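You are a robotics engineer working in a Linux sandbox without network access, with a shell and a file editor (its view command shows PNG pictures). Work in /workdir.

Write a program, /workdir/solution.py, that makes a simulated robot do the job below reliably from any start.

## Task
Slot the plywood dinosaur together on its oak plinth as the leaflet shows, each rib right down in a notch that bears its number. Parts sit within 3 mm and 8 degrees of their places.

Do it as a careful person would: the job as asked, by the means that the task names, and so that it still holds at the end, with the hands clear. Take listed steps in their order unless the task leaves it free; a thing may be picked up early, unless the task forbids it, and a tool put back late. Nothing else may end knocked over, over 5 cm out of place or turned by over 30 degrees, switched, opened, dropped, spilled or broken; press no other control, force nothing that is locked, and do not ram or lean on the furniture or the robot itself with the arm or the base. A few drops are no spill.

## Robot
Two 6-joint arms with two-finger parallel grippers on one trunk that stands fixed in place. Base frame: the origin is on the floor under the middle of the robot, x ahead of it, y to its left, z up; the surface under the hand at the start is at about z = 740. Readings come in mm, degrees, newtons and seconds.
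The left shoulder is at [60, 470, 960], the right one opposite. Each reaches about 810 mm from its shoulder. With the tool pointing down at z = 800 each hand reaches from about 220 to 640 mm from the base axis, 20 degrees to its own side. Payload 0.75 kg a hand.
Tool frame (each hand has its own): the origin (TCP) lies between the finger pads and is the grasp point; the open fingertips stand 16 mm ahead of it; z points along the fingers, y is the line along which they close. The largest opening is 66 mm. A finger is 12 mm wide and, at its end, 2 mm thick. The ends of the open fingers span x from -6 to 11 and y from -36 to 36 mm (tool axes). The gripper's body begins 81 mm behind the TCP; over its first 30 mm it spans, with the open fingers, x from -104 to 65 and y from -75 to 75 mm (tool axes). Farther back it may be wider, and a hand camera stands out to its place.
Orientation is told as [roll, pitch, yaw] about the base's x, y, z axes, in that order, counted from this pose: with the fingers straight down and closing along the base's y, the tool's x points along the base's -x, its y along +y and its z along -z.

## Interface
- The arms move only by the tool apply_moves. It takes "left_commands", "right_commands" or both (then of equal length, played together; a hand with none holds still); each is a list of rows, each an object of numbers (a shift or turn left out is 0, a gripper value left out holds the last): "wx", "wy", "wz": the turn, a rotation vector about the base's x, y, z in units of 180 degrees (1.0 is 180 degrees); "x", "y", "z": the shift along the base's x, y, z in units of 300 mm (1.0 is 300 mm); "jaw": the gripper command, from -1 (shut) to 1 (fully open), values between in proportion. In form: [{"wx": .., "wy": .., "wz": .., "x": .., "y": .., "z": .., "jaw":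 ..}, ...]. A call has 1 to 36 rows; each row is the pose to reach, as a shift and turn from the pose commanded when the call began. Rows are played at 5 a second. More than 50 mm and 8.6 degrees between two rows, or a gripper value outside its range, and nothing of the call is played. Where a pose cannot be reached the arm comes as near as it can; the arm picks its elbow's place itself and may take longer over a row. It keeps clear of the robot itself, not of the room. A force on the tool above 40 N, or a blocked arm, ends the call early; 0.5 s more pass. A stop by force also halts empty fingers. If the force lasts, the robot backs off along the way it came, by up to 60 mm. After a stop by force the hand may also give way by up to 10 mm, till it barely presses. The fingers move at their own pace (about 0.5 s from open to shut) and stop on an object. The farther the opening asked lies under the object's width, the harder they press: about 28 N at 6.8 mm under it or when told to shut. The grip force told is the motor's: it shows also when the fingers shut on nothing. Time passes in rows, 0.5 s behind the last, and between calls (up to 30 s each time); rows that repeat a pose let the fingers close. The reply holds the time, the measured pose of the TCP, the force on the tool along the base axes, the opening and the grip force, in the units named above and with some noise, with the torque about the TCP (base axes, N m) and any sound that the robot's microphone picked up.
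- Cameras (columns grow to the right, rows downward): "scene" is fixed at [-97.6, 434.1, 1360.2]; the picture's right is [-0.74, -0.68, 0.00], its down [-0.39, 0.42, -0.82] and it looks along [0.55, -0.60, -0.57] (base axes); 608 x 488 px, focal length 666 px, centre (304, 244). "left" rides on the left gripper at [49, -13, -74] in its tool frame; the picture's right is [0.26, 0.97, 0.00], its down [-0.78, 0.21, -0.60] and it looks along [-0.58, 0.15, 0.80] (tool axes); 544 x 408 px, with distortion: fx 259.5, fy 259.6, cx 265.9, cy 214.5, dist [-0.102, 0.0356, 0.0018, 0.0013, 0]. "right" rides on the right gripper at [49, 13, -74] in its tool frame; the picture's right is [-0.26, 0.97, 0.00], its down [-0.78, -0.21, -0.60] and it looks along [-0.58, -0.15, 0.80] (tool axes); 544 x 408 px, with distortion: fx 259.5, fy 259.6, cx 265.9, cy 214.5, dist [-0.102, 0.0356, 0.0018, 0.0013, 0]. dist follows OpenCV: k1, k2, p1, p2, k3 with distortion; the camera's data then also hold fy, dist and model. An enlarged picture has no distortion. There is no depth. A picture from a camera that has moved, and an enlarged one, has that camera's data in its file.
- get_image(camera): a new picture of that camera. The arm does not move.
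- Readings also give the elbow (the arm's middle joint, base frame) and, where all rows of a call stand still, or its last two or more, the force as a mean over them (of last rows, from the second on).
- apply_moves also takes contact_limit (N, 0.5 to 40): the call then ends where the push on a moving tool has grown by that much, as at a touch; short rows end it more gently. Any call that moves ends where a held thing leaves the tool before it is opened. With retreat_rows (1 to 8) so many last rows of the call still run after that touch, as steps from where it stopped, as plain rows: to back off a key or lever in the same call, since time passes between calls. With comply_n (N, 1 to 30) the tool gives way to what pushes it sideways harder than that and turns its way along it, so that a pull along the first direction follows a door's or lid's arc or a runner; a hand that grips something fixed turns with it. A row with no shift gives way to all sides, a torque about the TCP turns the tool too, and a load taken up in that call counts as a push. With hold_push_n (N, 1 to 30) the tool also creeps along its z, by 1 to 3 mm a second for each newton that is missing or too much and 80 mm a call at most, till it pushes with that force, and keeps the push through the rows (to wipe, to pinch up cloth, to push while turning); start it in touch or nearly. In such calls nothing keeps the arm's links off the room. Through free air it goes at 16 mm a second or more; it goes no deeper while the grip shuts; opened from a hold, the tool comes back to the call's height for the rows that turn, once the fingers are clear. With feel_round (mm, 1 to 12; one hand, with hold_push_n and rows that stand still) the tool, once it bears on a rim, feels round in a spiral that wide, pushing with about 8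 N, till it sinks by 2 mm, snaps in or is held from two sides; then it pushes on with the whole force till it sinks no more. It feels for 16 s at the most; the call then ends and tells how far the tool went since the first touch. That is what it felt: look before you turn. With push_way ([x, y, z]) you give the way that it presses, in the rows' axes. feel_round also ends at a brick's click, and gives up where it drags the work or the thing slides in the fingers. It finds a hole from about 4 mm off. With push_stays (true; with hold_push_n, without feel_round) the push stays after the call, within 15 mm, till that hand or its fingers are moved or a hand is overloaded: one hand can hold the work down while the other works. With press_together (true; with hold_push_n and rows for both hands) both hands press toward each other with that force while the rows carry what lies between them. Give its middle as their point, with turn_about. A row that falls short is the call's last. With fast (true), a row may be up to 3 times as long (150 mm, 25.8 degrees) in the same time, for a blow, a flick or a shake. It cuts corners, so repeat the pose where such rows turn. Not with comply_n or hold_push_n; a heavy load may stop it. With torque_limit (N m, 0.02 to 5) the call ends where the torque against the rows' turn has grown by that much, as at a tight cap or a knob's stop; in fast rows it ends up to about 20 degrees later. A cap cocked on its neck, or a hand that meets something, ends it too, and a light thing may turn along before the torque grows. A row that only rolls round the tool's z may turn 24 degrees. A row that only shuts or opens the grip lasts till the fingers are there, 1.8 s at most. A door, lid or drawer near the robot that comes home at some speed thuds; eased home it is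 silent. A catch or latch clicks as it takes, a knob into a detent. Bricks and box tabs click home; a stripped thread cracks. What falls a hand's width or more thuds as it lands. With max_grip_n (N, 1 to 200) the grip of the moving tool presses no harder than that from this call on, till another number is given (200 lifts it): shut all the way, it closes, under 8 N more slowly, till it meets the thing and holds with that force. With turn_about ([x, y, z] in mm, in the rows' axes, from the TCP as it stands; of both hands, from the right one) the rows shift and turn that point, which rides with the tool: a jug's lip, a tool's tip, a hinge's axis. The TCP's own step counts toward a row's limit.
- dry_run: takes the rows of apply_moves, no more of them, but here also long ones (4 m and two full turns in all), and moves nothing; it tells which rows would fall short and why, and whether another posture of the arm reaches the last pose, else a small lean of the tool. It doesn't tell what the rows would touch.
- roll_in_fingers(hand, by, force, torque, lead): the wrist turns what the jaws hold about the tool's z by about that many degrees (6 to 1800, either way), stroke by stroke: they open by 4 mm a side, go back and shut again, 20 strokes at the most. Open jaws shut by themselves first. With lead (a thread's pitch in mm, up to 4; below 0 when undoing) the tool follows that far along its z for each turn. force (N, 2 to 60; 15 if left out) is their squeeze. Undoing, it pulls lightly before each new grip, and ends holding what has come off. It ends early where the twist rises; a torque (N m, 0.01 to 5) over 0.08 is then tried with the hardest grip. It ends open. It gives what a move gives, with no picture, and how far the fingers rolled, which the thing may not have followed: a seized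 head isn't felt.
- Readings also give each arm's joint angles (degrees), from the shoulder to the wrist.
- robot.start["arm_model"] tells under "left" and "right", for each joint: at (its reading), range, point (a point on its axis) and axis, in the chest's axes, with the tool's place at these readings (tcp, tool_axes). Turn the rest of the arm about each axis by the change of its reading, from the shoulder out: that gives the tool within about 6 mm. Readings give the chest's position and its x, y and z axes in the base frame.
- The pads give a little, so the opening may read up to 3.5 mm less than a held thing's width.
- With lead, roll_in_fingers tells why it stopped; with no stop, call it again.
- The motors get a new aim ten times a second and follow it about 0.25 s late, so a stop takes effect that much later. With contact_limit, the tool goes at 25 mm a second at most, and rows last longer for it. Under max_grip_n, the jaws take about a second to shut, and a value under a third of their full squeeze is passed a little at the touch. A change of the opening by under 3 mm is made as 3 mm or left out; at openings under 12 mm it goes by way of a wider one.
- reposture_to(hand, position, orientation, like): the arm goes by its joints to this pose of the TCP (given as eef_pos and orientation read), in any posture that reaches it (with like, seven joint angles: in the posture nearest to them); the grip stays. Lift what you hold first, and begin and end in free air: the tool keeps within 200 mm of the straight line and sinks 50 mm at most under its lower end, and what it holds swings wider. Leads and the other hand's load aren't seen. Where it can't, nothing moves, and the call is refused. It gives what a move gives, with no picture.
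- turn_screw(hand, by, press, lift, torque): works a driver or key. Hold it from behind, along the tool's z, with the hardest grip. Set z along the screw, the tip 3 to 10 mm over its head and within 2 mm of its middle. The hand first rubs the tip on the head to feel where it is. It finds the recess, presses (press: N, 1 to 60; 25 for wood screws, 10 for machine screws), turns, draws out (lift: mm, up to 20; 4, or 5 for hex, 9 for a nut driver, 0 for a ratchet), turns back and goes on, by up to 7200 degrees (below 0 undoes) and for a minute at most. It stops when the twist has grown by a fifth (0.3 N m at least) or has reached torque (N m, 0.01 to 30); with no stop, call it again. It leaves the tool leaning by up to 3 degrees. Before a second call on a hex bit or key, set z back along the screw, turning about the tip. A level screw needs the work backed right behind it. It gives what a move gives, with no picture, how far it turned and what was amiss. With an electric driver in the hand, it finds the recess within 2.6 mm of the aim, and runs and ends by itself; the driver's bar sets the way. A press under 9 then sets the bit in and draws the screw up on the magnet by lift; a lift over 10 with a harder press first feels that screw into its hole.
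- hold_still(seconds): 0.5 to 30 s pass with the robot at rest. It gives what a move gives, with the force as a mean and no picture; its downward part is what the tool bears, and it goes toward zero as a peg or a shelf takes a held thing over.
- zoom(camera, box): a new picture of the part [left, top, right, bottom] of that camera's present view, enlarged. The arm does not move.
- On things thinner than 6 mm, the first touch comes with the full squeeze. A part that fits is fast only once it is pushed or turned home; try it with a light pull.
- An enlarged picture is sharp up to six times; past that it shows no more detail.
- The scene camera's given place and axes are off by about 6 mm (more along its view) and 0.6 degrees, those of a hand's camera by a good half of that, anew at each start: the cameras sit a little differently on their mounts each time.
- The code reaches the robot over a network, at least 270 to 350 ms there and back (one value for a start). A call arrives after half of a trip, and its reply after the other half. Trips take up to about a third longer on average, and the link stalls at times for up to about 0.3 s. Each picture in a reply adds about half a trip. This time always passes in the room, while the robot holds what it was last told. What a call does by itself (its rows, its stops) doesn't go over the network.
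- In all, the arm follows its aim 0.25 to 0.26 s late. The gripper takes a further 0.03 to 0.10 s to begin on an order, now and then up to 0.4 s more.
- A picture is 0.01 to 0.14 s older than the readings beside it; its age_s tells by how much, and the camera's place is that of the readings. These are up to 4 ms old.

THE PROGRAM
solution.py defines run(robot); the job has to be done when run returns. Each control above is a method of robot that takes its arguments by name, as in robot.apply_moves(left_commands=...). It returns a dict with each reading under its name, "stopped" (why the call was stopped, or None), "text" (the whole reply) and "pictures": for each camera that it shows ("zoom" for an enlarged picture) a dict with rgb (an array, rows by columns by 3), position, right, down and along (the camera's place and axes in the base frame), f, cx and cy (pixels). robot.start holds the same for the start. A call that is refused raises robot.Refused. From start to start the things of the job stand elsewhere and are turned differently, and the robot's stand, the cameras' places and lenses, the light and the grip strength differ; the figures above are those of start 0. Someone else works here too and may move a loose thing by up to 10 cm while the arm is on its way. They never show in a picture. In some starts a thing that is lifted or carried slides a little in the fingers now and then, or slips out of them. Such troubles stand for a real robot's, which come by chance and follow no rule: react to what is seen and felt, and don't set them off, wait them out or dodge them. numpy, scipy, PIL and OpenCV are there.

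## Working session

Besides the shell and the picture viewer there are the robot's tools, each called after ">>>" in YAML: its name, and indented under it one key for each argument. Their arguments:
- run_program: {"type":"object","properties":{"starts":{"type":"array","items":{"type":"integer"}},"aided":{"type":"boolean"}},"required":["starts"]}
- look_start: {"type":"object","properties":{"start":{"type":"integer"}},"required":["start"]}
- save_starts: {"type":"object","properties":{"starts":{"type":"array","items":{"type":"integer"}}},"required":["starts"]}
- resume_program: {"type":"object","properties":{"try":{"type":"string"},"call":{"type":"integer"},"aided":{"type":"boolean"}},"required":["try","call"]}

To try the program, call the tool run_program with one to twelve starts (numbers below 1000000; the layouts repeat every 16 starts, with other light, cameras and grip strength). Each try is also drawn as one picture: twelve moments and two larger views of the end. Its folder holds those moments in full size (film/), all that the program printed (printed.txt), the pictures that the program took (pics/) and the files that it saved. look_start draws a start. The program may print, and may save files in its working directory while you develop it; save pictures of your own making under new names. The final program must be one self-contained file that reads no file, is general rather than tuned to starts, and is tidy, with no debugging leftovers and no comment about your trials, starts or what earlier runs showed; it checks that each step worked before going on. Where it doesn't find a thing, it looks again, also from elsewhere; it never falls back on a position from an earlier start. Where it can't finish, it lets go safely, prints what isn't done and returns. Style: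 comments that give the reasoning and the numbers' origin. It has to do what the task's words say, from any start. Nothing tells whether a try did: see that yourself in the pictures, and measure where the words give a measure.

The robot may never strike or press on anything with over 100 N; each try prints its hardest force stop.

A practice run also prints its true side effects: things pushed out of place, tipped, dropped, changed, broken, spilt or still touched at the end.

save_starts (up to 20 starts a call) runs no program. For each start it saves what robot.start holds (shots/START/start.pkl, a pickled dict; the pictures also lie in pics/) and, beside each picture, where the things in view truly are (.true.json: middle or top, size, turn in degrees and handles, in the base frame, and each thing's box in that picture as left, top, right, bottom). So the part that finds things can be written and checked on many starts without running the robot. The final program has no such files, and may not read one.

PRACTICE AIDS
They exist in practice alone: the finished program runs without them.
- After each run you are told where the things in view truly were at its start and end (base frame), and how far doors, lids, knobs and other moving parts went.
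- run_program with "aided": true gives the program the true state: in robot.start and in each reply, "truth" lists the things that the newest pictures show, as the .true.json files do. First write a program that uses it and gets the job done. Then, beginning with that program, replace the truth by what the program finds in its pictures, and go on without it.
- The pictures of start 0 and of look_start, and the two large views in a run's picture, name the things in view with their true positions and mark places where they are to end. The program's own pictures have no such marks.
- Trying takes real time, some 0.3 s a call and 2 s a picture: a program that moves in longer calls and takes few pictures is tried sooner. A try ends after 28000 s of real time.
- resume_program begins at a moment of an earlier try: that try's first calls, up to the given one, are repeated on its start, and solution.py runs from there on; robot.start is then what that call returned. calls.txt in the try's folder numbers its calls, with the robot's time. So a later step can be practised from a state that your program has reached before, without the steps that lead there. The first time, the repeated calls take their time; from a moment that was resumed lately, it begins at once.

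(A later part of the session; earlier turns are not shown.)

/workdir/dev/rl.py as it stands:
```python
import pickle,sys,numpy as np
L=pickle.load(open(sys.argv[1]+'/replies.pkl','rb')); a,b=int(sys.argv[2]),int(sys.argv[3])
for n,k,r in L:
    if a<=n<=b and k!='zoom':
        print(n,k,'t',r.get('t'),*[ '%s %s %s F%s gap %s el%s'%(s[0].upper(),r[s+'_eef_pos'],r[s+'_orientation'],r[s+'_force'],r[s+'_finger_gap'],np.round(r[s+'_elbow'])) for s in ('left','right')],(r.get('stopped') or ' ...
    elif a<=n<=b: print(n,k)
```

>>> run_program:
  starts: [100,101,102,103,104,105,106,107,108,109,110,111]
  aided: true

```text
start 100: the program ran to its end; ended at 1467 s after 674 calls; force stops 0; side effects: none; picture: runs/035_start100/film.png
truly, at the start (base frame, mm): oak plinth middle [398.0, -185.0, 751.0], turned 80.0 degrees; leg frame middle [535.0, 55.0, 796.0], turned 0.0 degrees; leg frame middle [535.0, -595.0, 796.0], turned 0.0 degrees; dinosaur backbone middle [515.0, -279.0, 785.0], turned -90.0 degrees; size one rib middle [325.0, 55.0, 778.0], turned 0.0 degrees; size two rib middle [295.0, -595.0, 783.0], turned 0.0 degrees; size three rib middle [415.0, 55.0, 787.0], turned 0.0 degrees; size four rib middle [385.0, -595.0, 792.0], turned 0.0 degrees; size five rib middle [385.0, 55.0, 796.0], turned 0.0 degrees; size six rib middle [505.0, -595.0, 801.0], turned 0.0 degrees; size seven rib middle [475.0, 55.0, 805.0], turned 0.0 degrees; size seven rib middle [445.0, -595.0, 805.0], turned 0.0 degrees; size six rib middle [505.0, 55.0, 801.0], turned 0.0 degrees; size five rib middle [475.0, -595.0, 796.0], turned 0.0 degrees; size four rib middle [445.0, 55.0, 792.0], turned 0.0 degrees; size three rib middle [415.0, -595.0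, 787.0], turned 0.0 degrees
truly, at the end (base frame, mm): oak plinth middle [398.0, -185.0, 751.0], turned 80.0 degrees; leg frame middle [410.0, -120.0, 800.0], turned 80.0 degrees; leg frame middle [387.0, -250.0, 800.0], turned -100.0 degrees; dinosaur backbone middle [397.0, -195.0, 843.0], turned -100.0 degrees; size one rib middle [424.0, -45.0, 840.0], turned -100.0 degrees; size two rib middle [377.0, -304.0, 844.0], turned 80.0 degrees; size three rib middle [416.0, -88.0, 849.0], turned -100.0 degrees; size four rib middle [385.0, -261.0, 856.0], turned 80.0 degrees; size five rib middle [408.0, -131.0, 862.0], turned -100.0 degrees; size six rib middle [393.0, -218.0, 867.0], turned 80.0 degrees; size seven rib middle [400.0, -175.0, 869.0], turned -100.0 degrees; size seven rib middle [396.0, -196.0, 869.0], turned 80.0 degrees; size six rib middle [404.0, -153.0, 867.0], turned -100.0 degrees; size five rib middle [389.0, -240.0, 862.0], turned 80.0 degrees; size four rib middle [412.0, -110.0, 856.0], turned -100.0 degrees; size three rib middle [381.0, -283.0, 849.0], turned 80.0 degrees
done at 674 real 2157

start 101: the program ran to its end; ended at 1450 s after 652 calls; force stops 0; side effects: none; picture: runs/035_start101/film.png
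truly, at the start (base frame, mm): oak plinth middle [378.0, -140.0, 751.0], turned -109.0 degrees; leg frame middle [535.0, 205.0, 796.0], turned 0.0 degrees; leg frame middle [535.0, -445.0, 796.0], turned 0.0 degrees; dinosaur backbone middle [515.0, -129.0, 785.0], turned -90.0 degrees; size one rib middle [325.0, 205.0, 778.0], turned 0.0 degrees; size two rib middle [295.0, -445.0, 783.0], turned 0.0 degrees; size three rib middle [415.0, 205.0, 787.0], turned 0.0 degrees; size four rib middle [385.0, -445.0, 792.0], turned 0.0 degrees; size five rib middle [385.0, 205.0, 796.0], turned 0.0 degrees; size six rib middle [505.0, -445.0, 801.0], turned 0.0 degrees; size seven rib middle [475.0, 205.0, 805.0], turned 0.0 degrees; size seven rib middle [445.0, -445.0, 805.0], turned 0.0 degrees; size six rib middle [505.0, 205.0, 801.0], turned 0.0 degrees; size five rib middle [475.0, -445.0, 796.0], turned 0.0 degrees; size four rib middle [445.0, 205.0, 792.0], turned 0.0 degrees; size three rib middle [415.0, -445.0, 787.0], turned 0.0 degrees
truly, at the end (base frame, mm): oak plinth middle [377.0, -140.0, 751.0], turned -109.0 degrees; leg frame middle [399.0, -77.0, 800.0], turned 71.0 degrees; leg frame middle [356.0, -202.0, 800.0], turned -109.0 degrees; dinosaur backbone middle [380.0, -131.0, 843.0], turned 71.0 degrees; size one rib middle [424.0, -4.0, 840.0], turned -109.0 degrees; size two rib middle [339.0, -254.0, 844.0], turned 72.0 degrees; size three rib middle [409.0, -46.0, 849.0], turned -110.0 degrees; size four rib middle [352.0, -213.0, 856.0], turned 71.0 degrees; size five rib middle [395.0, -88.0, 862.0], turned 72.0 degrees; size six rib middle [367.0, -171.0, 867.0], turned 71.0 degrees; size seven rib middle [381.0, -129.0, 869.0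], turned -109.0 degrees; size seven rib middle [374.0, -150.0, 869.0], turned 71.0 degrees; size six rib middle [388.0, -109.0, 867.0], turned -109.0 degrees; size five rib middle [360.0, -192.0, 862.0], turned 71.0 degrees; size four rib middle [402.0, -67.0, 856.0], turned 70.0 degrees; size three rib middle [345.0, -233.0, 849.0], turned 71.0 degrees
done at 652 real 2128

start 102: the program ran to its end; ended at 444 s after 192 calls; force stops 0; side effects: wd spine is still touched; picture: runs/035_start102/film.png
truly, at the start (base frame, mm): oak plinth middle [371.0, -173.0, 751.0], turned 101.0 degrees; leg frame middle [535.0, 155.0, 796.0], turned 0.0 degrees; leg frame middle [535.0, -495.0, 796.0], turned 0.0 degrees; dinosaur backbone middle [515.0, -179.0, 785.0], turned -90.0 degrees; size one rib middle [325.0, 155.0, 778.0], turned 0.0 degrees; size two rib middle [295.0, -495.0, 783.0], turned 0.0 degrees; size three rib middle [415.0, 155.0, 787.0], turned 0.0 degrees; size four rib middle [385.0, -495.0, 792.0], turned 0.0 degrees; size five rib middle [385.0, 155.0, 796.0], turned 0.0 degrees; size six rib middle [505.0, -495.0, 801.0], turned 0.0 degrees; size seven rib middle [475.0, 155.0, 805.0], turned 0.0 degrees; size seven rib middle [445.0, -495.0, 805.0], turned 0.0 degrees; size six rib middle [505.0, 155.0, 801.0], turned 0.0 degrees; size five rib middle [475.0, -495.0, 796.0], turned 0.0 degrees; size four rib middle [445.0, 155.0, 792.0], turned 0.0 degrees; size three rib middle [415.0, -495.0, 787.0], turned 0.0 degrees
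truly, at the end (base frame, mm): oak plinth middle [371.0, -173.0, 751.0], turned 101.0 degrees; leg frame middle [357.0, -107.0, 800.0], turned 101.0 degrees; leg frame middle [384.0, -237.0, 800.0], turned -79.0 degrees; dinosaur backbone middle [375.0, -195.0, 934.0], turned -79.0 degrees; size one rib middle [325.0, 155.0, 778.0], turned 0.0 degrees; size two rib middle [295.0, -495.0, 783.0], turned 0.0 degrees; size three rib middle [415.0, 155.0, 787.0], turned 0.0 degrees; size four rib middle [385.0, -495.0, 792.0], turned 0.0 degrees; size five rib middle [385.0, 155.0, 796.0], turned 0.0 degrees; size six rib middle [505.0, -495.0, 801.0], turned 0.0 degrees; size seven rib middle [475.0, 155.0, 805.0], turned 0.0 degrees; size six rib middle [505.0, 155.0, 801.0], turned 0.0 degrees; size four rib middle [445.0, 155.0, 792.0], turned 0.0 degrees; size two rib middle [355.0, 155.0, 783.0], turned 0.0 degrees; tail spike piece middle [295.0, 155.0, 777.0], turned 0.0 degrees; tail spike piece middle [325.0, -495.0, 777.0], turned 0.0 degrees
TROUBLE seat 2: Trouble('the backbone does not lie in the fingers as it should') at 192 real 738

start 103: the program ran to its end; ended at 1398 s after 655 calls; force stops 0; side effects: none; picture: runs/035_start103/film.png
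truly, at the start (base frame, mm): oak plinth middle [359.0, -318.0, 751.0], turned -108.0 degrees; leg frame middle [585.0, 5.0, 796.0], turned 0.0 degrees; leg frame middle [585.0, -645.0, 796.0], turned 0.0 degrees; dinosaur backbone middle [565.0, -329.0, 785.0], turned -90.0 degrees; size one rib middle [375.0, 5.0, 778.0], turned 0.0 degrees; size two rib middle [345.0, -645.0, 783.0], turned 0.0 degrees; size three rib middle [465.0, 5.0, 787.0], turned 0.0 degrees; size four rib middle [435.0, -645.0, 792.0], turned 0.0 degrees; size five rib middle [435.0, 5.0, 796.0], turned 0.0 degrees; size six rib middle [555.0, -645.0, 801.0], turned 0.0 degrees; size seven rib middle [525.0, 5.0, 805.0], turned 0.0 degrees; size seven rib middle [495.0, -645.0, 805.0], turned 0.0 degrees; size six rib middle [555.0, 5.0, 801.0], turned 0.0 degrees; size five rib middle [525.0, -645.0, 796.0], turned 0.0 degrees; size four rib middle [495.0, 5.0, 792.0], turned 0.0 degrees; size three rib middle [465.0, -645.0, 787.0], turned 0.0 degrees
truly, at the end (base frame, mm): oak plinth middle [359.0, -318.0, 751.0], turned -108.0 degrees; leg frame middle [380.0, -255.0, 800.0], turned 72.0 degrees; leg frame middle [338.0, -380.0, 800.0], turned -108.0 degrees; dinosaur backbone middle [356.0, -326.0, 843.0], turned -109.0 degrees; size one rib middle [405.0, -182.0, 840.0], turned -109.0 degrees; size two rib middle [321.0, -432.0, 844.0], turned -109.0 degrees; size three rib middle [391.0, -224.0, 849.0], turned -109.0 degrees; size four rib middle [335.0, -390.0, 856.0], turned -108.0 degrees; size five rib middle [377.0, -265.0, 862.0], turned -109.0 degrees; size six rib middle [349.0, -349.0, 867.0], turned -109.0 degrees; size seven rib middle [363.0, -307.0, 869.0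], turned -109.0 degrees; size seven rib middle [356.0, -328.0, 869.0], turned -108.0 degrees; size six rib middle [370.0, -286.0, 867.0], turned -109.0 degrees; size five rib middle [342.0, -370.0, 862.0], turned -109.0 degrees; size four rib middle [384.0, -245.0, 856.0], turned -109.0 degrees; size three rib middle [328.0, -411.0, 849.0], turned 71.0 degrees
done at 655 real 2049

start 104: the program ran to its end; ended at 1458 s after 664 calls; force stops 0; side effects: none; picture: runs/035_start104/film.png
truly, at the start (base frame, mm): oak plinth middle [429.0, -284.0, 751.0], turned -71.0 degrees; leg frame middle [635.0, 55.0, 796.0], turned 0.0 degrees; leg frame middle [635.0, -595.0, 796.0], turned 0.0 degrees; dinosaur backbone middle [615.0, -279.0, 785.0], turned -90.0 degrees; size one rib middle [425.0, 55.0, 778.0], turned 0.0 degrees; size two rib middle [395.0, -595.0, 783.0], turned 0.0 degrees; size three rib middle [515.0, 55.0, 787.0], turned 0.0 degrees; size four rib middle [485.0, -595.0, 792.0], turned 0.0 degrees; size five rib middle [485.0, 55.0, 796.0], turned 0.0 degrees; size six rib middle [605.0, -595.0, 801.0], turned 0.0 degrees; size seven rib middle [575.0, 55.0, 805.0], turned 0.0 degrees; size seven rib middle [545.0, -595.0, 805.0], turned 0.0 degrees; size six rib middle [605.0, 55.0, 801.0], turned 0.0 degrees; size five rib middle [575.0, -595.0, 796.0], turned 0.0 degrees; size four rib middle [545.0, 55.0, 792.0], turned 0.0 degrees; size three rib middle [515.0, -595.0, 787.0], turned 0.0 degrees
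truly, at the end (base frame, mm): oak plinth middle [430.0, -284.0, 751.0], turned -71.0 degrees; leg frame middle [408.0, -221.0, 800.0], turned 109.0 degrees; leg frame middle [451.0, -347.0, 800.0], turned 109.0 degrees; dinosaur backbone middle [433.0, -293.0, 843.0], turned -71.0 degrees; size one rib middle [384.0, -149.0, 840.0], turned -71.0 degrees; size two rib middle [469.0, -398.0, 844.0], turned 109.0 degrees; size three rib middle [398.0, -190.0, 849.0], turned -71.0 degrees; size four rib middle [455.0, -357.0, 856.0], turned 109.0 degrees; size five rib middle [412.0, -232.0, 862.0], turned -71.0 degrees; size six rib middle [441.0, -315.0, 867.0], turned 109.0 degrees; size seven rib middle [434.0, -294.0, 869.0], turned -71.0 degrees; size seven rib middle [426.0, -273.0, 869.0], turned 109.0 degrees; size six rib middle [419.0, -253.0, 867.0], turned -71.0 degrees; size five rib middle [448.0, -336.0, 862.0], turned 109.0 degrees; size four rib middle [405.0, -211.0, 856.0], turned -71.0 degrees; size three rib middle [462.0, -378.0, 849.0], turned 109.0 degrees
done at 664 real 2097

start 105: the program ran to its end; ended at 380 s after 166 calls; force stops 0; side effects: wd legs1 is still touched; picture: runs/035_start105/film.png
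truly, at the start (base frame, mm): oak plinth middle [464.0, -330.0, 751.0], turned 76.0 degrees; leg frame middle [635.0, 55.0, 796.0], turned 0.0 degrees; leg frame middle [635.0, -595.0, 796.0], turned 0.0 degrees; dinosaur backbone middle [615.0, -279.0, 785.0], turned -90.0 degrees; size one rib middle [425.0, 55.0, 778.0], turned 0.0 degrees; size two rib middle [395.0, -595.0, 783.0], turned 0.0 degrees; size three rib middle [515.0, 55.0, 787.0], turned 0.0 degrees; size four rib middle [485.0, -595.0, 792.0], turned 0.0 degrees; size five rib middle [485.0, 55.0, 796.0], turned 0.0 degrees; size six rib middle [605.0, -595.0, 801.0], turned 0.0 degrees; size seven rib middle [575.0, 55.0, 805.0], turned 0.0 degrees; size seven rib middle [545.0, -595.0, 805.0], turned 0.0 degrees; size six rib middle [605.0, 55.0, 801.0], turned 0.0 degrees; size five rib middle [575.0, -595.0, 796.0], turned 0.0 degrees; size four rib middle [545.0, 55.0, 792.0], turned 0.0 degrees; size three rib middle [515.0, -595.0, 787.0], turned 0.0 degrees
truly, at the end (base frame, mm): oak plinth middle [464.0, -330.0, 751.0], turned 76.0 degrees; leg frame middle [480.0, -266.0, 800.0], turned 76.0 degrees; leg frame middle [453.0, -70.0, 942.0], turned 89.0 degrees; dinosaur backbone middle [615.0, -279.0, 785.0], turned -90.0 degrees; size one rib middle [425.0, 55.0, 778.0], turned 0.0 degrees; size three rib middle [515.0, 55.0, 787.0], turned 0.0 degrees; size four rib middle [485.0, -595.0, 792.0], turned 0.0 degrees; size five rib middle [485.0, 55.0, 796.0], turned 0.0 degrees; size six rib middle [605.0, -595.0, 801.0], turned 0.0 degrees; size seven rib middle [575.0, 55.0, 805.0], turned 0.0 degrees; size seven rib middle [545.0, -595.0, 805.0], turned 0.0 degrees; size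 six rib middle [605.0, 55.0, 801.0], turned 0.0 degrees; size five rib middle [575.0, -595.0, 796.0], turned 0.0 degrees; size four rib middle [545.0, 55.0, 792.0], turned 0.0 degrees; size three rib middle [515.0, -595.0, 787.0], turned 0.0 degrees; size two rib middle [455.0, 55.0, 783.0], turned 0.0 degrees
TROUBLE seat 1: Trouble('the left arm cannot reach [394. -45. 974.]') at 166 real 654

start 106: the program ran to its end; ended at 1448 s after 692 calls; force stops 0; side effects: none; picture: runs/035_start106/film.png
truly, at the start (base frame, mm): oak plinth middle [395.0, -280.0, 751.0], turned -71.0 degrees; leg frame middle [585.0, 5.0, 796.0], turned 0.0 degrees; leg frame middle [585.0, -645.0, 796.0], turned 0.0 degrees; dinosaur backbone middle [565.0, -329.0, 785.0], turned -90.0 degrees; size one rib middle [375.0, 5.0, 778.0], turned 0.0 degrees; size two rib middle [345.0, -645.0, 783.0], turned 0.0 degrees; size three rib middle [465.0, 5.0, 787.0], turned 0.0 degrees; size four rib middle [435.0, -645.0, 792.0], turned 0.0 degrees; size five rib middle [435.0, 5.0, 796.0], turned 0.0 degrees; size six rib middle [555.0, -645.0, 801.0], turned 0.0 degrees; size seven rib middle [525.0, 5.0, 805.0], turned 0.0 degrees; size seven rib middle [495.0, -645.0, 805.0], turned 0.0 degrees; size six rib middle [555.0, 5.0, 801.0], turned 0.0 degrees; size five rib middle [525.0, -645.0, 796.0], turned 0.0 degrees; size four rib middle [495.0, 5.0, 792.0], turned 0.0 degrees; size three rib middle [465.0, -645.0, 787.0], turned 0.0 degrees
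truly, at the end (base frame, mm): oak plinth middle [395.0, -280.0, 751.0], turned -71.0 degrees; leg frame middle [375.0, -217.0, 800.0], turned 109.0 degrees; leg frame middle [416.0, -343.0, 800.0], turned 108.0 degrees; dinosaur backbone middle [392.0, -271.0, 843.0], turned 108.0 degrees; size one rib middle [351.0, -144.0, 840.0], turned -72.0 degrees; size two rib middle [433.0, -395.0, 844.0], turned -72.0 degrees; size three rib middle [365.0, -186.0, 849.0], turned -71.0 degrees; size four rib middle [419.0, -353.0, 856.0], turned -72.0 degrees; size five rib middle [379.0, -228.0, 862.0], turned -72.0 degrees; size six rib middle [385.0, -248.0, 867.0], turned -72.0 degrees; size seven rib middle [399.0, -290.0, 869.0], turned -72.0 degrees; size seven rib middle [392.0, -269.0, 869.0], turned -72.0 degrees; size six rib middle [406.0, -311.0, 867.0], turned -72.0 degrees; size five rib middle [412.0, -332.0, 862.0], turned -72.0 degrees; size four rib middle [371.0, -207.0, 856.0], turned -72.0 degrees; size three rib middle [426.0, -374.0, 849.0], turned 108.0 degrees
done at 692 real 2124

start 107: the program ran to its end; ended at 1469 s after 680 calls; force stops 0; side effects: none; picture: runs/035_start107/film.png
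truly, at the start (base frame, mm): oak plinth middle [383.0, -271.0, 751.0], turned 66.0 degrees; leg frame middle [585.0, 5.0, 796.0], turned 0.0 degrees; leg frame middle [585.0, -645.0, 796.0], turned 0.0 degrees; dinosaur backbone middle [565.0, -329.0, 785.0], turned -90.0 degrees; size one rib middle [375.0, 5.0, 778.0], turned 0.0 degrees; size two rib middle [345.0, -645.0, 783.0], turned 0.0 degrees; size three rib middle [465.0, 5.0, 787.0], turned 0.0 degrees; size four rib middle [435.0, -645.0, 792.0], turned 0.0 degrees; size five rib middle [435.0, 5.0, 796.0], turned 0.0 degrees; size six rib middle [555.0, -645.0, 801.0], turned 0.0 degrees; size seven rib middle [525.0, 5.0, 805.0], turned 0.0 degrees; size seven rib middle [495.0, -645.0, 805.0], turned 0.0 degrees; size six rib middle [555.0, 5.0, 801.0], turned 0.0 degrees; size five rib middle [525.0, -645.0, 796.0], turned 0.0 degrees; size four rib middle [495.0, 5.0, 792.0], turned 0.0 degrees; size three rib middle [465.0, -645.0, 787.0], turned 0.0 degrees
truly, at the end (base frame, mm): oak plinth middle [383.0, -271.0, 751.0], turned 66.0 degrees; leg frame middle [409.0, -211.0, 800.0], turned 66.0 degrees; leg frame middle [356.0, -332.0, 800.0], turned -114.0 degrees; dinosaur backbone middle [387.0, -263.0, 843.0], turned 66.0 degrees; size one rib middle [441.0, -141.0, 840.0], turned -114.0 degrees; size two rib middle [333.0, -382.0, 844.0], turned 66.0 degrees; size three rib middle [423.0, -181.0, 849.0], turned -114.0 degrees; size four rib middle [352.0, -342.0, 856.0], turned 66.0 degrees; size five rib middle [360.0, -322.0, 862.0], turned -114.0 degrees; size six rib middle [396.0, -241.0, 867.0], turned 66.0 degrees; size seven rib middle [378.0, -282.0, 869.0], turned -114.0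 degrees; size seven rib middle [387.0, -262.0, 869.0], turned 66.0 degrees; size six rib middle [369.0, -302.0, 867.0], turned -114.0 degrees; size five rib middle [405.0, -222.0, 862.0], turned 66.0 degrees; size four rib middle [414.0, -201.0, 856.0], turned -114.0 degrees; size three rib middle [343.0, -362.0, 849.0], turned -115.0 degrees
done at 680 real 2116

start 108: the program ran to its end; ended at 740 s after 350 calls; force stops 0; side effects: wd rib3 is still touched; picture: runs/035_start108/film.png
truly, at the start (base frame, mm): oak plinth middle [380.0, -114.0, 751.0], turned -70.0 degrees; leg frame middle [535.0, 155.0, 796.0], turned 0.0 degrees; leg frame middle [535.0, -495.0, 796.0], turned 0.0 degrees; dinosaur backbone middle [515.0, -179.0, 785.0], turned -90.0 degrees; size one rib middle [325.0, 155.0, 778.0], turned 0.0 degrees; size two rib middle [295.0, -495.0, 783.0], turned 0.0 degrees; size three rib middle [415.0, 155.0, 787.0], turned 0.0 degrees; size four rib middle [385.0, -495.0, 792.0], turned 0.0 degrees; size five rib middle [385.0, 155.0, 796.0], turned 0.0 degrees; size six rib middle [505.0, -495.0, 801.0], turned 0.0 degrees; size seven rib middle [475.0, 155.0, 805.0], turned 0.0 degrees; size seven rib middle [445.0, -495.0, 805.0], turned 0.0 degrees; size six rib middle [505.0, 155.0, 801.0], turned 0.0 degrees; size five rib middle [475.0, -495.0, 796.0], turned 0.0 degrees; size four rib middle [445.0, 155.0, 792.0], turned 0.0 degrees; size three rib middle [415.0, -495.0, 787.0], turned 0.0 degrees
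truly, at the end (base frame, mm): oak plinth middle [380.0, -114.0, 751.0], turned -70.0 degrees; leg frame middle [358.0, -52.0, 800.0], turned 110.0 degrees; leg frame middle [403.0, -175.0, 800.0], turned 110.0 degrees; dinosaur backbone middle [377.0, -105.0, 843.0], turned 110.0 degrees; size one rib middle [325.0, 155.0, 778.0], turned 0.0 degrees; size two rib middle [422.0, -227.0, 844.0], turned 110.0 degrees; size three rib middle [415.0, 155.0, 787.0], turned 0.0 degrees; size four rib middle [376.0, -190.0, 962.0], turned 109.0 degrees; size five rib middle [385.0, 155.0, 796.0], turned 0.0 degrees; size six rib middle [505.0, -495.0, 801.0], turned 0.0 degrees; size seven rib middle [475.0, 155.0, 805.0], turned 0.0 degrees; size seven rib middle [445.0, -495.0, 805.0], turned 0.0 degrees; size six rib middle [505.0, 155.0, 801.0], turned 0.0 degrees; size five rib middle [475.0, -495.0, 796.0], turned 0.0 degrees; size four rib middle [445.0, 155.0, 792.0], turned 0.0 degrees; size three rib middle [414.0, -206.0, 849.0], turned -69.0 degrees
TROUBLE seat 6: Trouble('the rib 4 does not lie in the fingers as it should') at 350 real 1138

start 109: the program ran to its end; ended at 1368 s after 660 calls; force stops 0; side effects: none; picture: runs/035_start109/film.png
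truly, at the start (base frame, mm): oak plinth middle [428.0, -310.0, 751.0], turned -99.0 degrees; leg frame middle [635.0, 55.0, 796.0], turned 0.0 degrees; leg frame middle [635.0, -595.0, 796.0], turned 0.0 degrees; dinosaur backbone middle [615.0, -279.0, 785.0], turned -90.0 degrees; size one rib middle [425.0, 55.0, 778.0], turned 0.0 degrees; size two rib middle [395.0, -595.0, 783.0], turned 0.0 degrees; size three rib middle [515.0, 55.0, 787.0], turned 0.0 degrees; size four rib middle [485.0, -595.0, 792.0], turned 0.0 degrees; size five rib middle [485.0, 55.0, 796.0], turned 0.0 degrees; size six rib middle [605.0, -595.0, 801.0], turned 0.0 degrees; size seven rib middle [575.0, 55.0, 805.0], turned 0.0 degrees; size seven rib middle [545.0, -595.0, 805.0], turned 0.0 degrees; size six rib middle [605.0, 55.0, 801.0], turned 0.0 degrees; size five rib middle [575.0, -595.0, 796.0], turned 0.0 degrees; size four rib middle [545.0, 55.0, 792.0], turned 0.0 degrees; size three rib middle [515.0, -595.0, 787.0], turned 0.0 degrees
truly, at the end (base frame, mm): oak plinth middle [428.0, -310.0, 751.0], turned -99.0 degrees; leg frame middle [437.0, -244.0, 800.0], turned 81.0 degrees; dinosaur backbone middle [429.0, -300.0, 843.0], turned 81.0 degrees; size one rib middle [449.0, -168.0, 840.0], turned -99.0 degrees; size two rib middle [409.0, -429.0, 844.0], turned -99.0 degrees; size three rib middle [442.0, -211.0, 849.0], turned -99.0 degrees; size four rib middle [416.0, -386.0, 856.0], turned -98.0 degrees; size five rib middle [436.0, -255.0, 862.0], turned -99.0 degrees; size six rib middle [422.0, -342.0, 867.0], turned 82.0 degrees; size seven rib middle [429.0, -298.0, 869.0], turned -98.0 degrees; size seven rib middle [426.0, -320.0, 869.0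], turned -98.0 degrees; size six rib middle [432.0, -276.0, 867.0], turned -98.0 degrees; size five rib middle [419.0, -364.0, 862.0], turned -99.0 degrees; size four rib middle [439.0, -233.0, 856.0], turned -99.0 degrees; size three rib middle [413.0, -407.0, 849.0], turned -98.0 degrees; size two rib middle [445.0, -190.0, 844.0], turned -99.0 degrees
done at 660 real 2048

start 110: the program ran to its end; ended at 1601 s after 719 calls; force stops 0; side effects: none; picture: runs/035_start110/film.png
truly, at the start (base frame, mm): oak plinth middle [380.0, -139.0, 751.0], turned -77.0 degrees; leg frame middle [535.0, 155.0, 796.0], turned 0.0 degrees; leg frame middle [535.0, -495.0, 796.0], turned 0.0 degrees; dinosaur backbone middle [515.0, -179.0, 785.0], turned -90.0 degrees; size one rib middle [325.0, 155.0, 778.0], turned 0.0 degrees; size two rib middle [295.0, -495.0, 783.0], turned 0.0 degrees; size three rib middle [415.0, 155.0, 787.0], turned 0.0 degrees; size four rib middle [385.0, -495.0, 792.0], turned 0.0 degrees; size five rib middle [385.0, 155.0, 796.0], turned 0.0 degrees; size six rib middle [505.0, -495.0, 801.0], turned 0.0 degrees; size seven rib middle [475.0, 155.0, 805.0], turned 0.0 degrees; size seven rib middle [445.0, -495.0, 805.0], turned 0.0 degrees; size six rib middle [505.0, 155.0, 801.0], turned 0.0 degrees; size five rib middle [475.0, -495.0, 796.0], turned 0.0 degrees; size four rib middle [445.0, 155.0, 792.0], turned 0.0 degrees; size three rib middle [415.0, -495.0, 787.0], turned 0.0 degrees
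truly, at the end (base frame, mm): oak plinth middle [380.0, -139.0, 751.0], turned -77.0 degrees; leg frame middle [365.0, -75.0, 800.0], turned 103.0 degrees; leg frame middle [394.0, -204.0, 800.0], turned -77.0 degrees; dinosaur backbone middle [378.0, -130.0, 843.0], turned 103.0 degrees; size one rib middle [349.0, 0.0, 840.0], turned -77.0 degrees; size two rib middle [407.0, -257.0, 844.0], turned 102.0 degrees; size three rib middle [358.0, -43.0, 849.0], turned -77.0 degrees; size four rib middle [397.0, -214.0, 856.0], turned 103.0 degrees; size five rib middle [368.0, -86.0, 862.0], turned -77.0 degrees; size six rib middle [387.0, -171.0, 867.0], turned 102.0 degrees; size seven rib middle [383.0, -150.0, 869.0], turned -77.0 degrees; size seven rib middle [378.0, -129.0, 869.0], turned 103.0 degrees; size six rib middle [373.0, -107.0, 867.0], turned -78.0 degrees; size five rib middle [392.0, -193.0, 862.0], turned 103.0 degrees; size four rib middle [363.0, -64.0, 856.0], turned -78.0 degrees; size three rib middle [402.0, -236.0, 849.0], turned 103.0 degrees
done at 719 real 2331

start 111: the program ran to its end; ended at 1630 s after 742 calls; force stops 0; side effects: none; picture: runs/035_start111/film.png
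truly, at the start (base frame, mm): oak plinth middle [366.0, -133.0, 751.0], turned -78.0 degrees; leg frame middle [585.0, 105.0, 796.0], turned 0.0 degrees; leg frame middle [585.0, -545.0, 796.0], turned 0.0 degrees; dinosaur backbone middle [565.0, -229.0, 785.0], turned -90.0 degrees; size one rib middle [375.0, 105.0, 778.0], turned 0.0 degrees; size two rib middle [345.0, -545.0, 783.0], turned 0.0 degrees; size three rib middle [465.0, 105.0, 787.0], turned 0.0 degrees; size four rib middle [435.0, -545.0, 792.0], turned 0.0 degrees; size five rib middle [435.0, 105.0, 796.0], turned 0.0 degrees; size six rib middle [555.0, -545.0, 801.0], turned 0.0 degrees; size seven rib middle [525.0, 105.0, 805.0], turned 0.0 degrees; size seven rib middle [495.0, -545.0, 805.0], turned 0.0 degrees; size six rib middle [555.0, 105.0, 801.0], turned 0.0 degrees; size five rib middle [525.0, -545.0, 796.0], turned 0.0 degrees; size four rib middle [495.0, 105.0, 792.0], turned 0.0 degrees; size three rib middle [465.0, -545.0, 787.0], turned 0.0 degrees
truly, at the end (base frame, mm): oak plinth middle [366.0, -133.0, 751.0], turned -78.0 degrees; leg frame middle [353.0, -68.0, 800.0], turned 102.0 degrees; leg frame middle [379.0, -198.0, 800.0], turned 102.0 degrees; dinosaur backbone middle [364.0, -124.0, 843.0], turned 101.0 degrees; size one rib middle [338.0, 8.0, 840.0], turned -79.0 degrees; size two rib middle [390.0, -252.0, 844.0], turned 101.0 degrees; size three rib middle [347.0, -36.0, 849.0], turned 102.0 degrees; size four rib middle [351.0, -58.0, 856.0], turned 101.0 degrees; size five rib middle [377.0, -187.0, 862.0], turned -79.0 degrees; size six rib middle [360.0, -101.0, 867.0], turned 101.0 degrees; size seven rib middle [368.0, -144.0, 869.0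], turned -79.0 degrees; size seven rib middle [364.0, -122.0, 869.0], turned 101.0 degrees; size six rib middle [372.0, -165.0, 867.0], turned -79.0 degrees; size five rib middle [356.0, -79.0, 862.0], turned 101.0 degrees; size four rib middle [381.0, -208.0, 856.0], turned -79.0 degrees; size three rib middle [385.0, -230.0, 849.0], turned -80.0 degrees
done at 742 real 2342
```

```bash
cd /workdir; for d in runs/035_start*; do echo "== $d"; grep -B1 '!! trouble' $d/log.txt | grep -v '^--' | paste - - | cut -c1-150 | sed 's/\t *!! trouble//' | awk '{k=$0; sub(/ at [0-9]+$/,"",k); if(k==p){printf " %s",$NF} else {printf "\n%s",$0}; p=k}'; echo; done; cat runs/035*/log.txt | grep weakest | awk '{print $2}' | sort -n | awk '{a[NR]=$1} END{for(i=1;i<=30;i++) printf "%s ",a[i]; print "... median",a[int(NR/2)],NR}'
```

```text
== runs/035_start100

backbone: the plinth is not where it was at 142
== runs/035_start101

backbone: the plinth is not where it was at 118
== runs/035_start102

backbone: the backbone does not lie in the fingers as it should at 167 170 173 176 179 182 185 188
== runs/035_start103

backbone: the plinth is not where it was at 148
== runs/035_start104

leg frame: the left arm was stopped: stopped in row 6 (left hand): the arm was blocked; the commanded pose is now the measured one at 59
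== runs/035_start105

leg frame: the leg frame has slid too far in the fingers at 100
leg frame: the fingers do not get round the leg frame at 119 139 158
leg frame: the left arm cannot reach [393. -45. 974.] at 159 160
leg frame: the left arm cannot reach [394. -45. 974.] at 161 162
== runs/035_start106

backbone: the plinth is not where it was at 131
== runs/035_start107

backbone: the plinth is not where it was at 128
rib 4: the rib 4 sticks 4 mm over its seat at 505
== runs/035_start108

backbone: the plinth is not where it was at 137
rib 1: no grip on the rib 1 suits its seat at 215
rib 3: the rib 3 does not lie in the fingers as it should at 284 287
rib 4: the rib 4 does not lie in the fingers as it should at 325 328 331 334 337 340 343 346
== runs/035_start109

backbone: the plinth is not where it was at 126
== runs/035_start110

backbone: the plinth is not where it was at 140
== runs/035_start111

backbone: the plinth is not where it was at 129 144 158 172
0.19 0.22 0.22 0.22 0.23 0.23 0.27 0.36 0.38 0.42 0.43 0.45 0.46 0.47 0.49 0.50 0.52 0.52 0.54 0.54 0.55 0.56 0.56 0.57 0.58 0.61 0.61 0.62 0.63 0.64 ... median 0.85 567
```

```bash
cd /workdir; grep -B4 -A12 'trouble at 142' runs/035_start100/log.txt | cut -c1-200; echo; grep -B8 'trouble at 167' runs/035_start102/log.txt | cut -c1-200; echo;  grep -B7 -A6 'trouble at 59' runs/035_start104/log.txt | cut -c1-200; python3 dev/rl.py runs/035_start104 53 60 | cut -c1-130; echo; sed -n '/=== seat 1/,/trouble at 159/p' runs/035_start105/log.txt | cut -c1-200
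```

```text
 0.3  [ 0.1  0.6 21.8]  [ 0.6  0.1 17.9]  [ 0.6  0.3 13.8]  [0.5 0.6 9.8]  [0.4 0.7 5.6]  [0.4 0.4 1.6]  [0.1 1.1 0.6] debt 0.5 [0.4 0.  0.2]
  fit85@142 check_model | plinth d=[0.1 0.2 0.2] [-0.1 -0.  -0. ] sup 0.84/329
  weakest 0.43
backbone: the plinth is not where it was
   !! trouble at 142
  fit86@146 find S | plinth d=[ 3.1 -1.   0.2] [ 0.2  0.  -1.1] sup 0.78/932
  fit87@146 find S | plinth d=[-0.1  1.4  0. ] [-0.  0.  4.] sup 0.83/938
  fit88@146 find S | plinth d=[-18.7   1.6   0. ] [ 0.1 -0.   3.4] sup 0.29/850
saved 3 at 146 t 349.4
=== seat 3 rib 1
 pick right 0 [326.  59. 746.]
  fit89@149 take S | rib 1 d=[-0.4 -0.  -0.2] [-0.1 -0.  -0.1] sup 0.85/52
 2.2 1.0 take miss [ 0.3 -0.4  0.5] [-0.3  0.1  0. ]
  fit90@158 check_model | plinth d=[ 0.5  0.7 -0. ] [-0.   0.1  0. ] sup 0.94/557
  weakest 0.90
  fit91@161 inspect S | rib 1 d=[ 2.1 -0.  -0.1] [-0.   0.2 -0. ] sup 0.92/49
  fit92@161 inspect | rib 1 d=[-0.2  0.2  0.7] [ 0.1 -0.2 -0.3] |  d=[-0.6 -0.2 -0.4] [-0.  -0.   0.1] sup 0.90/125 0.87/157

  weakest 0.84
  fit83@167 inspect S | backbone d=[ 1.1 -0.1 -0.8] [ 0.  -0.8 -0.1] sup 0.61/386
  fit84@167 inspect | backbone d=[ 0.2 -0.3  0.2] [-0.4  0.1 -0.2] |  d=[-0.   0.1 -0.5] [-0. -0.  0.] sup 0.68/456 0.82/148
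  fit85@167 inspect S | backbone d=[ 1.1 -0.1 -0.8] [ 0.  -0.8 -0.1] sup 0.61/386
  fit86@167 inspect | backbone d=[ 0.2 -0.3  0.2] [-0.4  0.1 -0.2] |  d=[-0.   0.1 -0.5] [-0. -0.  0.] sup 0.68/456 0.82/148
  fit87@167 inspect S | backbone d=[ 1.1 -0.1 -0.8] [ 0.  -0.8 -0.1] sup 0.61/386
  fit88@167 inspect | backbone d=[ 0.2 -0.4  0.1] [-0.6  0.1 -0.3] |  d=[-0.   0.1 -0.5] [ 0. -0.  0.] sup 0.68/455 0.87/147
backbone: the backbone does not lie in the fingers as it should
   !! trouble at 167

=== seat 0 leg frame
 pick left 11 [640.  51. 745.]
  fit64@50 take S | leg frame d=[-0.1  0.3 -0.1] [0.  0.  0.1] sup 0.92/88
 8.2 2.3 0.5 take miss [ 0.  -1.1  0.6] [-0.2  0.2 -0. ]
 hand over 1
   !! stopped: stopped in row 6 (left hand): the arm was blocked; the commanded pose is now the measured one
leg frame: the left arm was stopped: stopped in row 6 (left hand): the arm was blocked; the commanded pose is now the measured one
   !! trouble at 59
  fit65@63 inspect S | leg frame d=[ 1.2  0.  -1. ] [ 0.1 -0.9  0.1] sup 0.95/173
  fit66@63 inspect | leg frame d=[ 0.5  0.3 -1.5] [0.1 0.  0.1] |  d=[1.2 0.6 0.5] [-0.   0.1 -0.1] sup 0.93/246 0.95/168
 hand over 1
  fit67@68 take S | leg frame d=[-0.2  0.3  0.5] [-0.1 -0.3 -0.2] sup 0.91/120
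 0.6 take miss [-0.3 -0.   1.9] [-0.   0.   0.2]
  fit68@76 check_model | plinth d=[-0.1  0.2  0.1] [ 0. -0.  0.] sup 0.82/190
53  apply_moves  t  162.7  L [627.4, 109.6, 835.9] [11.7, -67.0, -94.4] F[-11.2, 3.6, 3.3] gap 12.8 el[ 341.  377. 1037.]  R [430.
54  apply_moves  t  164.9  L [626.1, 83.5, 826.4] [11.7, -67.0, -94.4] F[-11.3, 4.6, 3.1] gap 12.8 el[ 341.  364. 1019.]  R [430.4
55  apply_moves  t  166.7  L [626.8, 83.3, 826.3] [12.4, -66.9, -95.2] F[-3.0, 3.1, 2.3] gap 6.4 el[ 341.  364. 1018.]  R [430.5, 
56  apply_moves  t  168.9  L [624.4, 82.9, 834.0] [12.1, -65.9, -95.3] F[1.8, -0.3, -6.2] gap 6.4 el[ 339.  363. 1025.]  R [430.5,
57  apply_moves  t  171.5  L [624.4, 82.4, 839.9] [10.7, -65.9, -93.9] F[2.6, -2.6, -5.6] gap 6.4 el[ 338.  364. 1029.]  R [430.5,
58  apply_moves  t  173.1  L [624.1, 82.4, 840.6] [10.9, -65.9, -94.2] F[6.7, -3.9, -8.3] gap 5.5 el[ 338.  364. 1029.]  R [430.5,
59  apply_moves  t  175.4  L [622.4, 79.8, 860.0] [3.3, -62.1, -88.3] F[4.7, -1.9, 0.9] gap 4.9 el[ 336.  361. 1033.]  R [430.6, -
60  apply_moves  t  178.1  L [623.3, 77.9, 961.3] [1.8, -61.7, -86.0] F[2.0, -0.6, -2.1] gap 4.9 el[ 326.  364. 1067.]  R [430.7, 

=== seat 1 leg frame
 pick right 3 [ 641. -591.  745.]
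  fit71@89 take S | leg frame d=[-0.2 -0.3  0. ] [-0.1 -0.   0.2] sup 0.86/110
 1.6 take miss [-0.4  1.1 -2.1] [-0.4  0.1  0.3]
  fit72@97 check_model | plinth d=[0.2 0.2 0.5] [ 0.  0. -0.] sup 0.82/325
  weakest 0.77
  fit73@100 inspect S | leg frame d=[ 6.  -0.  -5.3] [-0.1 -0.5  0. ] sup 0.99/194
  fit74@100 inspect | leg frame d=[-0.5  0.2  0.4] [0.1 0.  0. ] |  d=[-0.2  0.4  0. ] [-0. -0. -0.] sup 0.99/263 0.91/222
leg frame: the leg frame has slid too far in the fingers
   !! trouble at 100
  fit75@103 inspect S | leg frame d=[ 0.5 -0.3 -0.1] [-0.1 -0.2  0.1] sup 0.99/197
  fit76@103 inspect | leg frame d=[-0.4  0.3  0.1] [ 0.1  0.1 -0. ] |  d=[-0.2  0.2  0.5] [-0. -0.  0.] sup 0.99/268 0.90/217
 hand over 11
  fit77@108 take S | leg frame d=[-0.   0.1  0.1] [-0.  -0.1  0. ] sup 1.00/3
 149.8 143.3 72.1 89.3 91.5 91.7 91.8 91.9 91.9 91.9 take miss [  5.9  77.6 -69.6] [ 1.4 32.3 20.1]
leg frame: the fingers do not get round the leg frame
   !! trouble at 119
  fit78@122 inspect S | leg frame d=[ 0.2  0.  -0.4] [0. 0. 0.] sup 0.95/80
  fit79@122 inspect | leg frame d=[-0.2 -0.1  0.3] [ 0.   0.  -0.1] |  d=[-0.2 -0.1 -0.1] [-0.   0.   0.1] sup 0.93/153 0.84/223
 hand over 11
  fit80@127 take S | leg frame d=[-0.3  0.1 -0.1] [-0.1 -0.2  0.1] sup 0.80/122
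 105.6 105.5 154.1 160.6 160.6 190.9 211.5 212.2 212.1 212.0 take miss [-117.7  155.3  -96.3] [24.  94.4 55.2]
leg frame: the fingers do not get round the leg frame
   !! trouble at 139
  fit81@142 inspect S | leg frame d=[-0.   0.1 -1. ] [ 0.1  0.1 -0. ] sup 0.95/131
  fit82@142 inspect | leg frame d=[ 0.1 -0.2  0.7] [-0.  0. -0.] |  d=[ 0.2 -0.1 -0.4] [-0.  0. -0.] sup 0.93/137 0.84/230
 hand over 11
  fit83@147 take S | leg frame d=[ 0.7 -0.2 -0. ] [-0.   0.5  0.3] sup 0.94/72
 217.7 50.5 54.5 54.1 53.6 53.2 55.6 31.5 31.3 31.2 take miss [-7.   8.8  1.2] [ 40.9  41.6 -24.1]
leg frame: the fingers do not get round the leg frame
   !! trouble at 158
leg frame: the left arm cannot reach [393. -45. 974.]
   !! trouble at 159
```

```bash
cd /workdir; sed -n '/=== seat 3/,/trouble at 325/p' runs/035_start108/log.txt | grep -v 'check_model\|weakest' | cut -c1-170 | head -70
```

```text
=== seat 3 rib 1
 pick right 3 [ 369. -492.  745.]
  fit94@165 take S | rib 1 d=[0.1 0.1 0. ] [-0.1 -0.   0. ] sup 0.96/52
 0.6 take miss [-0.1  0.4 -0.4] [ 0.1  0.3 -0.2]
 hand over 12
  fit95@175 take S | rib 1 d=[ 0.  -1.1  0. ] [-0.6 -0.4 -0.1] sup 0.69/64
 1.0 take miss [-0.3  0.7  0.1] [0.3 0.1 0.4]
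 hand over 1
  fit96@185 take S | rib 1 d=[-0.2  0.8 -0. ] [-0.1  0.8 -0.1] sup 0.96/54
 5.7 2.8 2.2 1.0 take miss [ 0.4  0.3 -0.3] [-0.1 -0.1 -0. ]
 hand over 12
  fit97@198 take S | rib 1 d=[-0.1 -0.5  0. ] [ 0.2 -0.5  0.5] sup 0.68/63
 0.2 take miss [ 0.4 -0.9  0.2] [-0.1 -0.1  0.1]
 hand over 1
  fit98@208 take S | rib 1 d=[-0.1  0.3 -0.4] [-0.2  0.2 -0.1] sup 0.98/59
 4.3 1.5 take miss [ 0.3 -0.7 -0.5] [-0.  -0.3  0.2]
rib 1: no grip on the rib 1 suits its seat
   !! trouble at 215
  fit99@218 inspect S | rib 1 d=[ 0.1 -0.  -1.6] [ 0.  -0.1  0.1] sup 0.96/56
  fit100@218 inspect | rib 1 d=[ 0.7 -0.1  1.2] [-0.1 -0.1  0. ] |  d=[-0.7 -0.5 -0.8] [-0. -0.  0.] sup 0.96/145 0.82/130
  fit102@224 inspect S | rib 1 d=[-0.5  0.1  0.7] [ 0.   0.5 -0. ] sup 0.99/73
  fit103@224 inspect | rib 1 d=[-0.1 -0.1 -0.3] [-0.1  0.1 -0.3] |  d=[ 0.1 -0.3  0.1] [-0.  0.  0.] sup 0.95/153 0.89/143
  fit104@227 insert | rib 1 d=[ 0.1  0.  -0.1] [ 0.  -0.1  0. ] sup 0.88/52
 1.2 0.5  [-0.3 -0.2 22. ]  [-0.4 -0.3 17.7]  [-0.3 -0.4 14. ]  [-0.  -0.2  9.9]  [-0.6 -0.6  5.7]  [-0.2 -0.4  1.9]  [ 0.2 -0.2 -0.8] debt -0.8 [-0.3  0.1 -0. ]
  fit107@240 insert | rib 1 d=[ 0.2  0.1 -0.4] [ 0.2  0.7 -0.2] sup 0.98/47
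saved 4 at 240 t 547.6
=== seat 4 rib 2
 pick right 1 [ 309. -493.  745.]
  fit108@242 take S | rib 2 d=[ 0.3  0.4 -0. ] [-0.1  0.   0. ] sup 0.97/68
 0.6 take miss [0.8 0.1 0.7] [-0.1  0.2 -0.1]
  fit110@254 inspect S | rib 2 d=[-0.4  0.1  0.3] [ 0.  -0.1 -0. ] sup 1.00/85
  fit111@254 inspect | rib 2 d=[ 0.1 -0.5 -0.5] [-0.4  0.  -0.2] |  d=[ 0.5 -0.   0.2] [-0.1  0.   0. ] sup 0.99/157 0.87/151
  fit112@256 insert | rib 2 d=[-0.1  0.1  0. ] [-0.  0.  0.] sup 0.86/59
 2.0 1.2 0.3  [ 1.1  0.2 22.2]  [ 0.6 -0.2 17. ]  [-0.2 -0.5 13.2]  [ 0.2 -0.2 10.2]  [-0.3 -0.5  5.5]  [ 0.3 -0.6  1.9]  [ 0.2 -0.7 -0.2] debt -0.4 [ 0.  -0.1 -0.1]
  fit115@270 insert | rib 2 d=[ 0.1  0.  -0.2] [ 0.1  0.4 -0. ] sup 0.90/59
saved 5 at 270 t 608.6
=== seat 5 rib 3
 pick right 2 [ 429. -491.  745.]
  fit116@272 take S | rib 3 d=[ 0.2 -0.  -0.1] [ 0.1 -0.  -0.1] sup 0.81/74
 0.7 take miss [0.2 0.3 0.5] [ 0.1 -0.2 -0.1]
  fit118@284 inspect S | rib 3 d=[0. 0. 0.] [0. 0. 0.] sup 0.00/0
  fit119@284 inspect | rib 3 d=[-0.3 -0.2 -0.3] [-0.2  0.3 -0.1] |  d=[0. 0. 0.] [0. 0. 0.] sup 0.00/0 0.88/146
  fit120@284 inspect S | rib 3 d=[0. 0. 0.] [0. 0. 0.] sup 0.00/0
  fit121@284 inspect | rib 3 d=[-0.3 -0.2 -0.3] [-0.2  0.3 -0.1] |  d=[0. 0. 0.] [0. 0. 0.] sup 0.00/0 0.88/146
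  fit122@284 inspect S | rib 3 d=[0. 0. 0.] [0. 0. 0.] sup 0.00/0
  fit123@284 inspect | rib 3 d=[-0.3 -0.2 -0.3] [-0.2  0.3 -0.1] |  d=[0. 0. 0.] [0. 0. 0.] sup 0.00/0 0.88/146
rib 3: the rib 3 does not lie in the fingers as it should
   !! trouble at 284
  fit124@287 inspect S | rib 3 d=[0. 0. 0.] [0. 0. 0.] sup 0.00/0
  fit125@287 inspect | rib 3 d=[-0.3 -0.2 -0.2] [-0.1  0.3 -0.1] |  d=[0. 0. 0.] [0. 0. 0.] sup 0.00/0 0.88/147
  fit126@287 inspect S | rib 3 d=[0. 0. 0.] [0. 0. 0.] sup 0.00/0
  fit127@287 inspect | rib 3 d=[-0.3 -0.2 -0.2] [-0.1  0.3 -0.1] |  d=[0. 0. 0.] [0. 0. 0.] sup 0.00/0 0.88/147
  fit128@287 inspect S | rib 3 d=[0. 0. 0.] [0. 0. 0.] sup 0.00/0
  fit129@287 inspect | rib 3 d=[-0.3 -0.2 -0.2] [-0.1  0.3 -0.1] |  d=[0. 0. 0.] [0. 0. 0.] sup 0.00/0 0.88/147
rib 3: the rib 3 does not lie in the fingers as it should
   !! trouble at 287
  fit130@290 inspect S | rib 3 d=[ 0.6 -0.   0.2] [ 0. -0. -0.] sup 1.00/19
  fit131@290 inspect | rib 3 d=[-0.7 -0.2 -0.7] [-0.1 -0.  -0.1] |  d=[ 0.1 -0.6 -0.4] [-0.  -0.   0.1] sup 1.00/102 0.86/147
  fit133@295 inspect S | rib 3 d=[ 1.  -0.4  1.8] [-0.1  0.  -0.2] sup 0.99/145
  fit134@295 inspect | rib 3 d=[-1.   0.4 -1.6] [ 0.2  0.  -0. ] |  d=[ 0.3 -1.5 -0.8] [0.  0.  0.1] sup 1.00/223 0.82/144
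  fit135@298 insert | rib 3 d=[-0.1  0.1 -0. ] [0.  0.1 0. ] sup 0.86/64
 0.9  [ 0.6 -0.  22.5]  [-0.1 -0.2 18.1]  [-0.7 -0.3 14.3]  [-0.   0.1 10.4]  [-0.1  0.2  7.3]  [-0.1  0.2  3.4]  [-0.1  0.3 -0.1] debt 0.9 [0.1 0.2 0.2]
  fit138@310 insert | rib 3 d=[-0.   0.1 -0.3] [-0.  -0.4  0.4] sup 0.96/70
saved 6 at 310 t 682.3
=== seat 6 rib 4
 pick right 1 [ 399. -491.  745.]
  fit139@312 take S | rib 4 d=[ 0.3  0.2 -0. ] [-0.1 -0.   0. ] sup 0.97/87
 0.8 take miss [-0.9  0.3 -0.9] [0.1 0.2 0. ]
  fit141@325 inspect S | rib 4 d=[0. 0. 0.] [0. 0. 0.] sup 0.00/0
  fit142@325 inspect | rib 4 d=[ 0.2 -0.2 -0.2] [-0.1 -0.5 -0.2] |  d=[0. 0. 0.] [0. 0. 0.] sup 0.00/0 0.91/159
```

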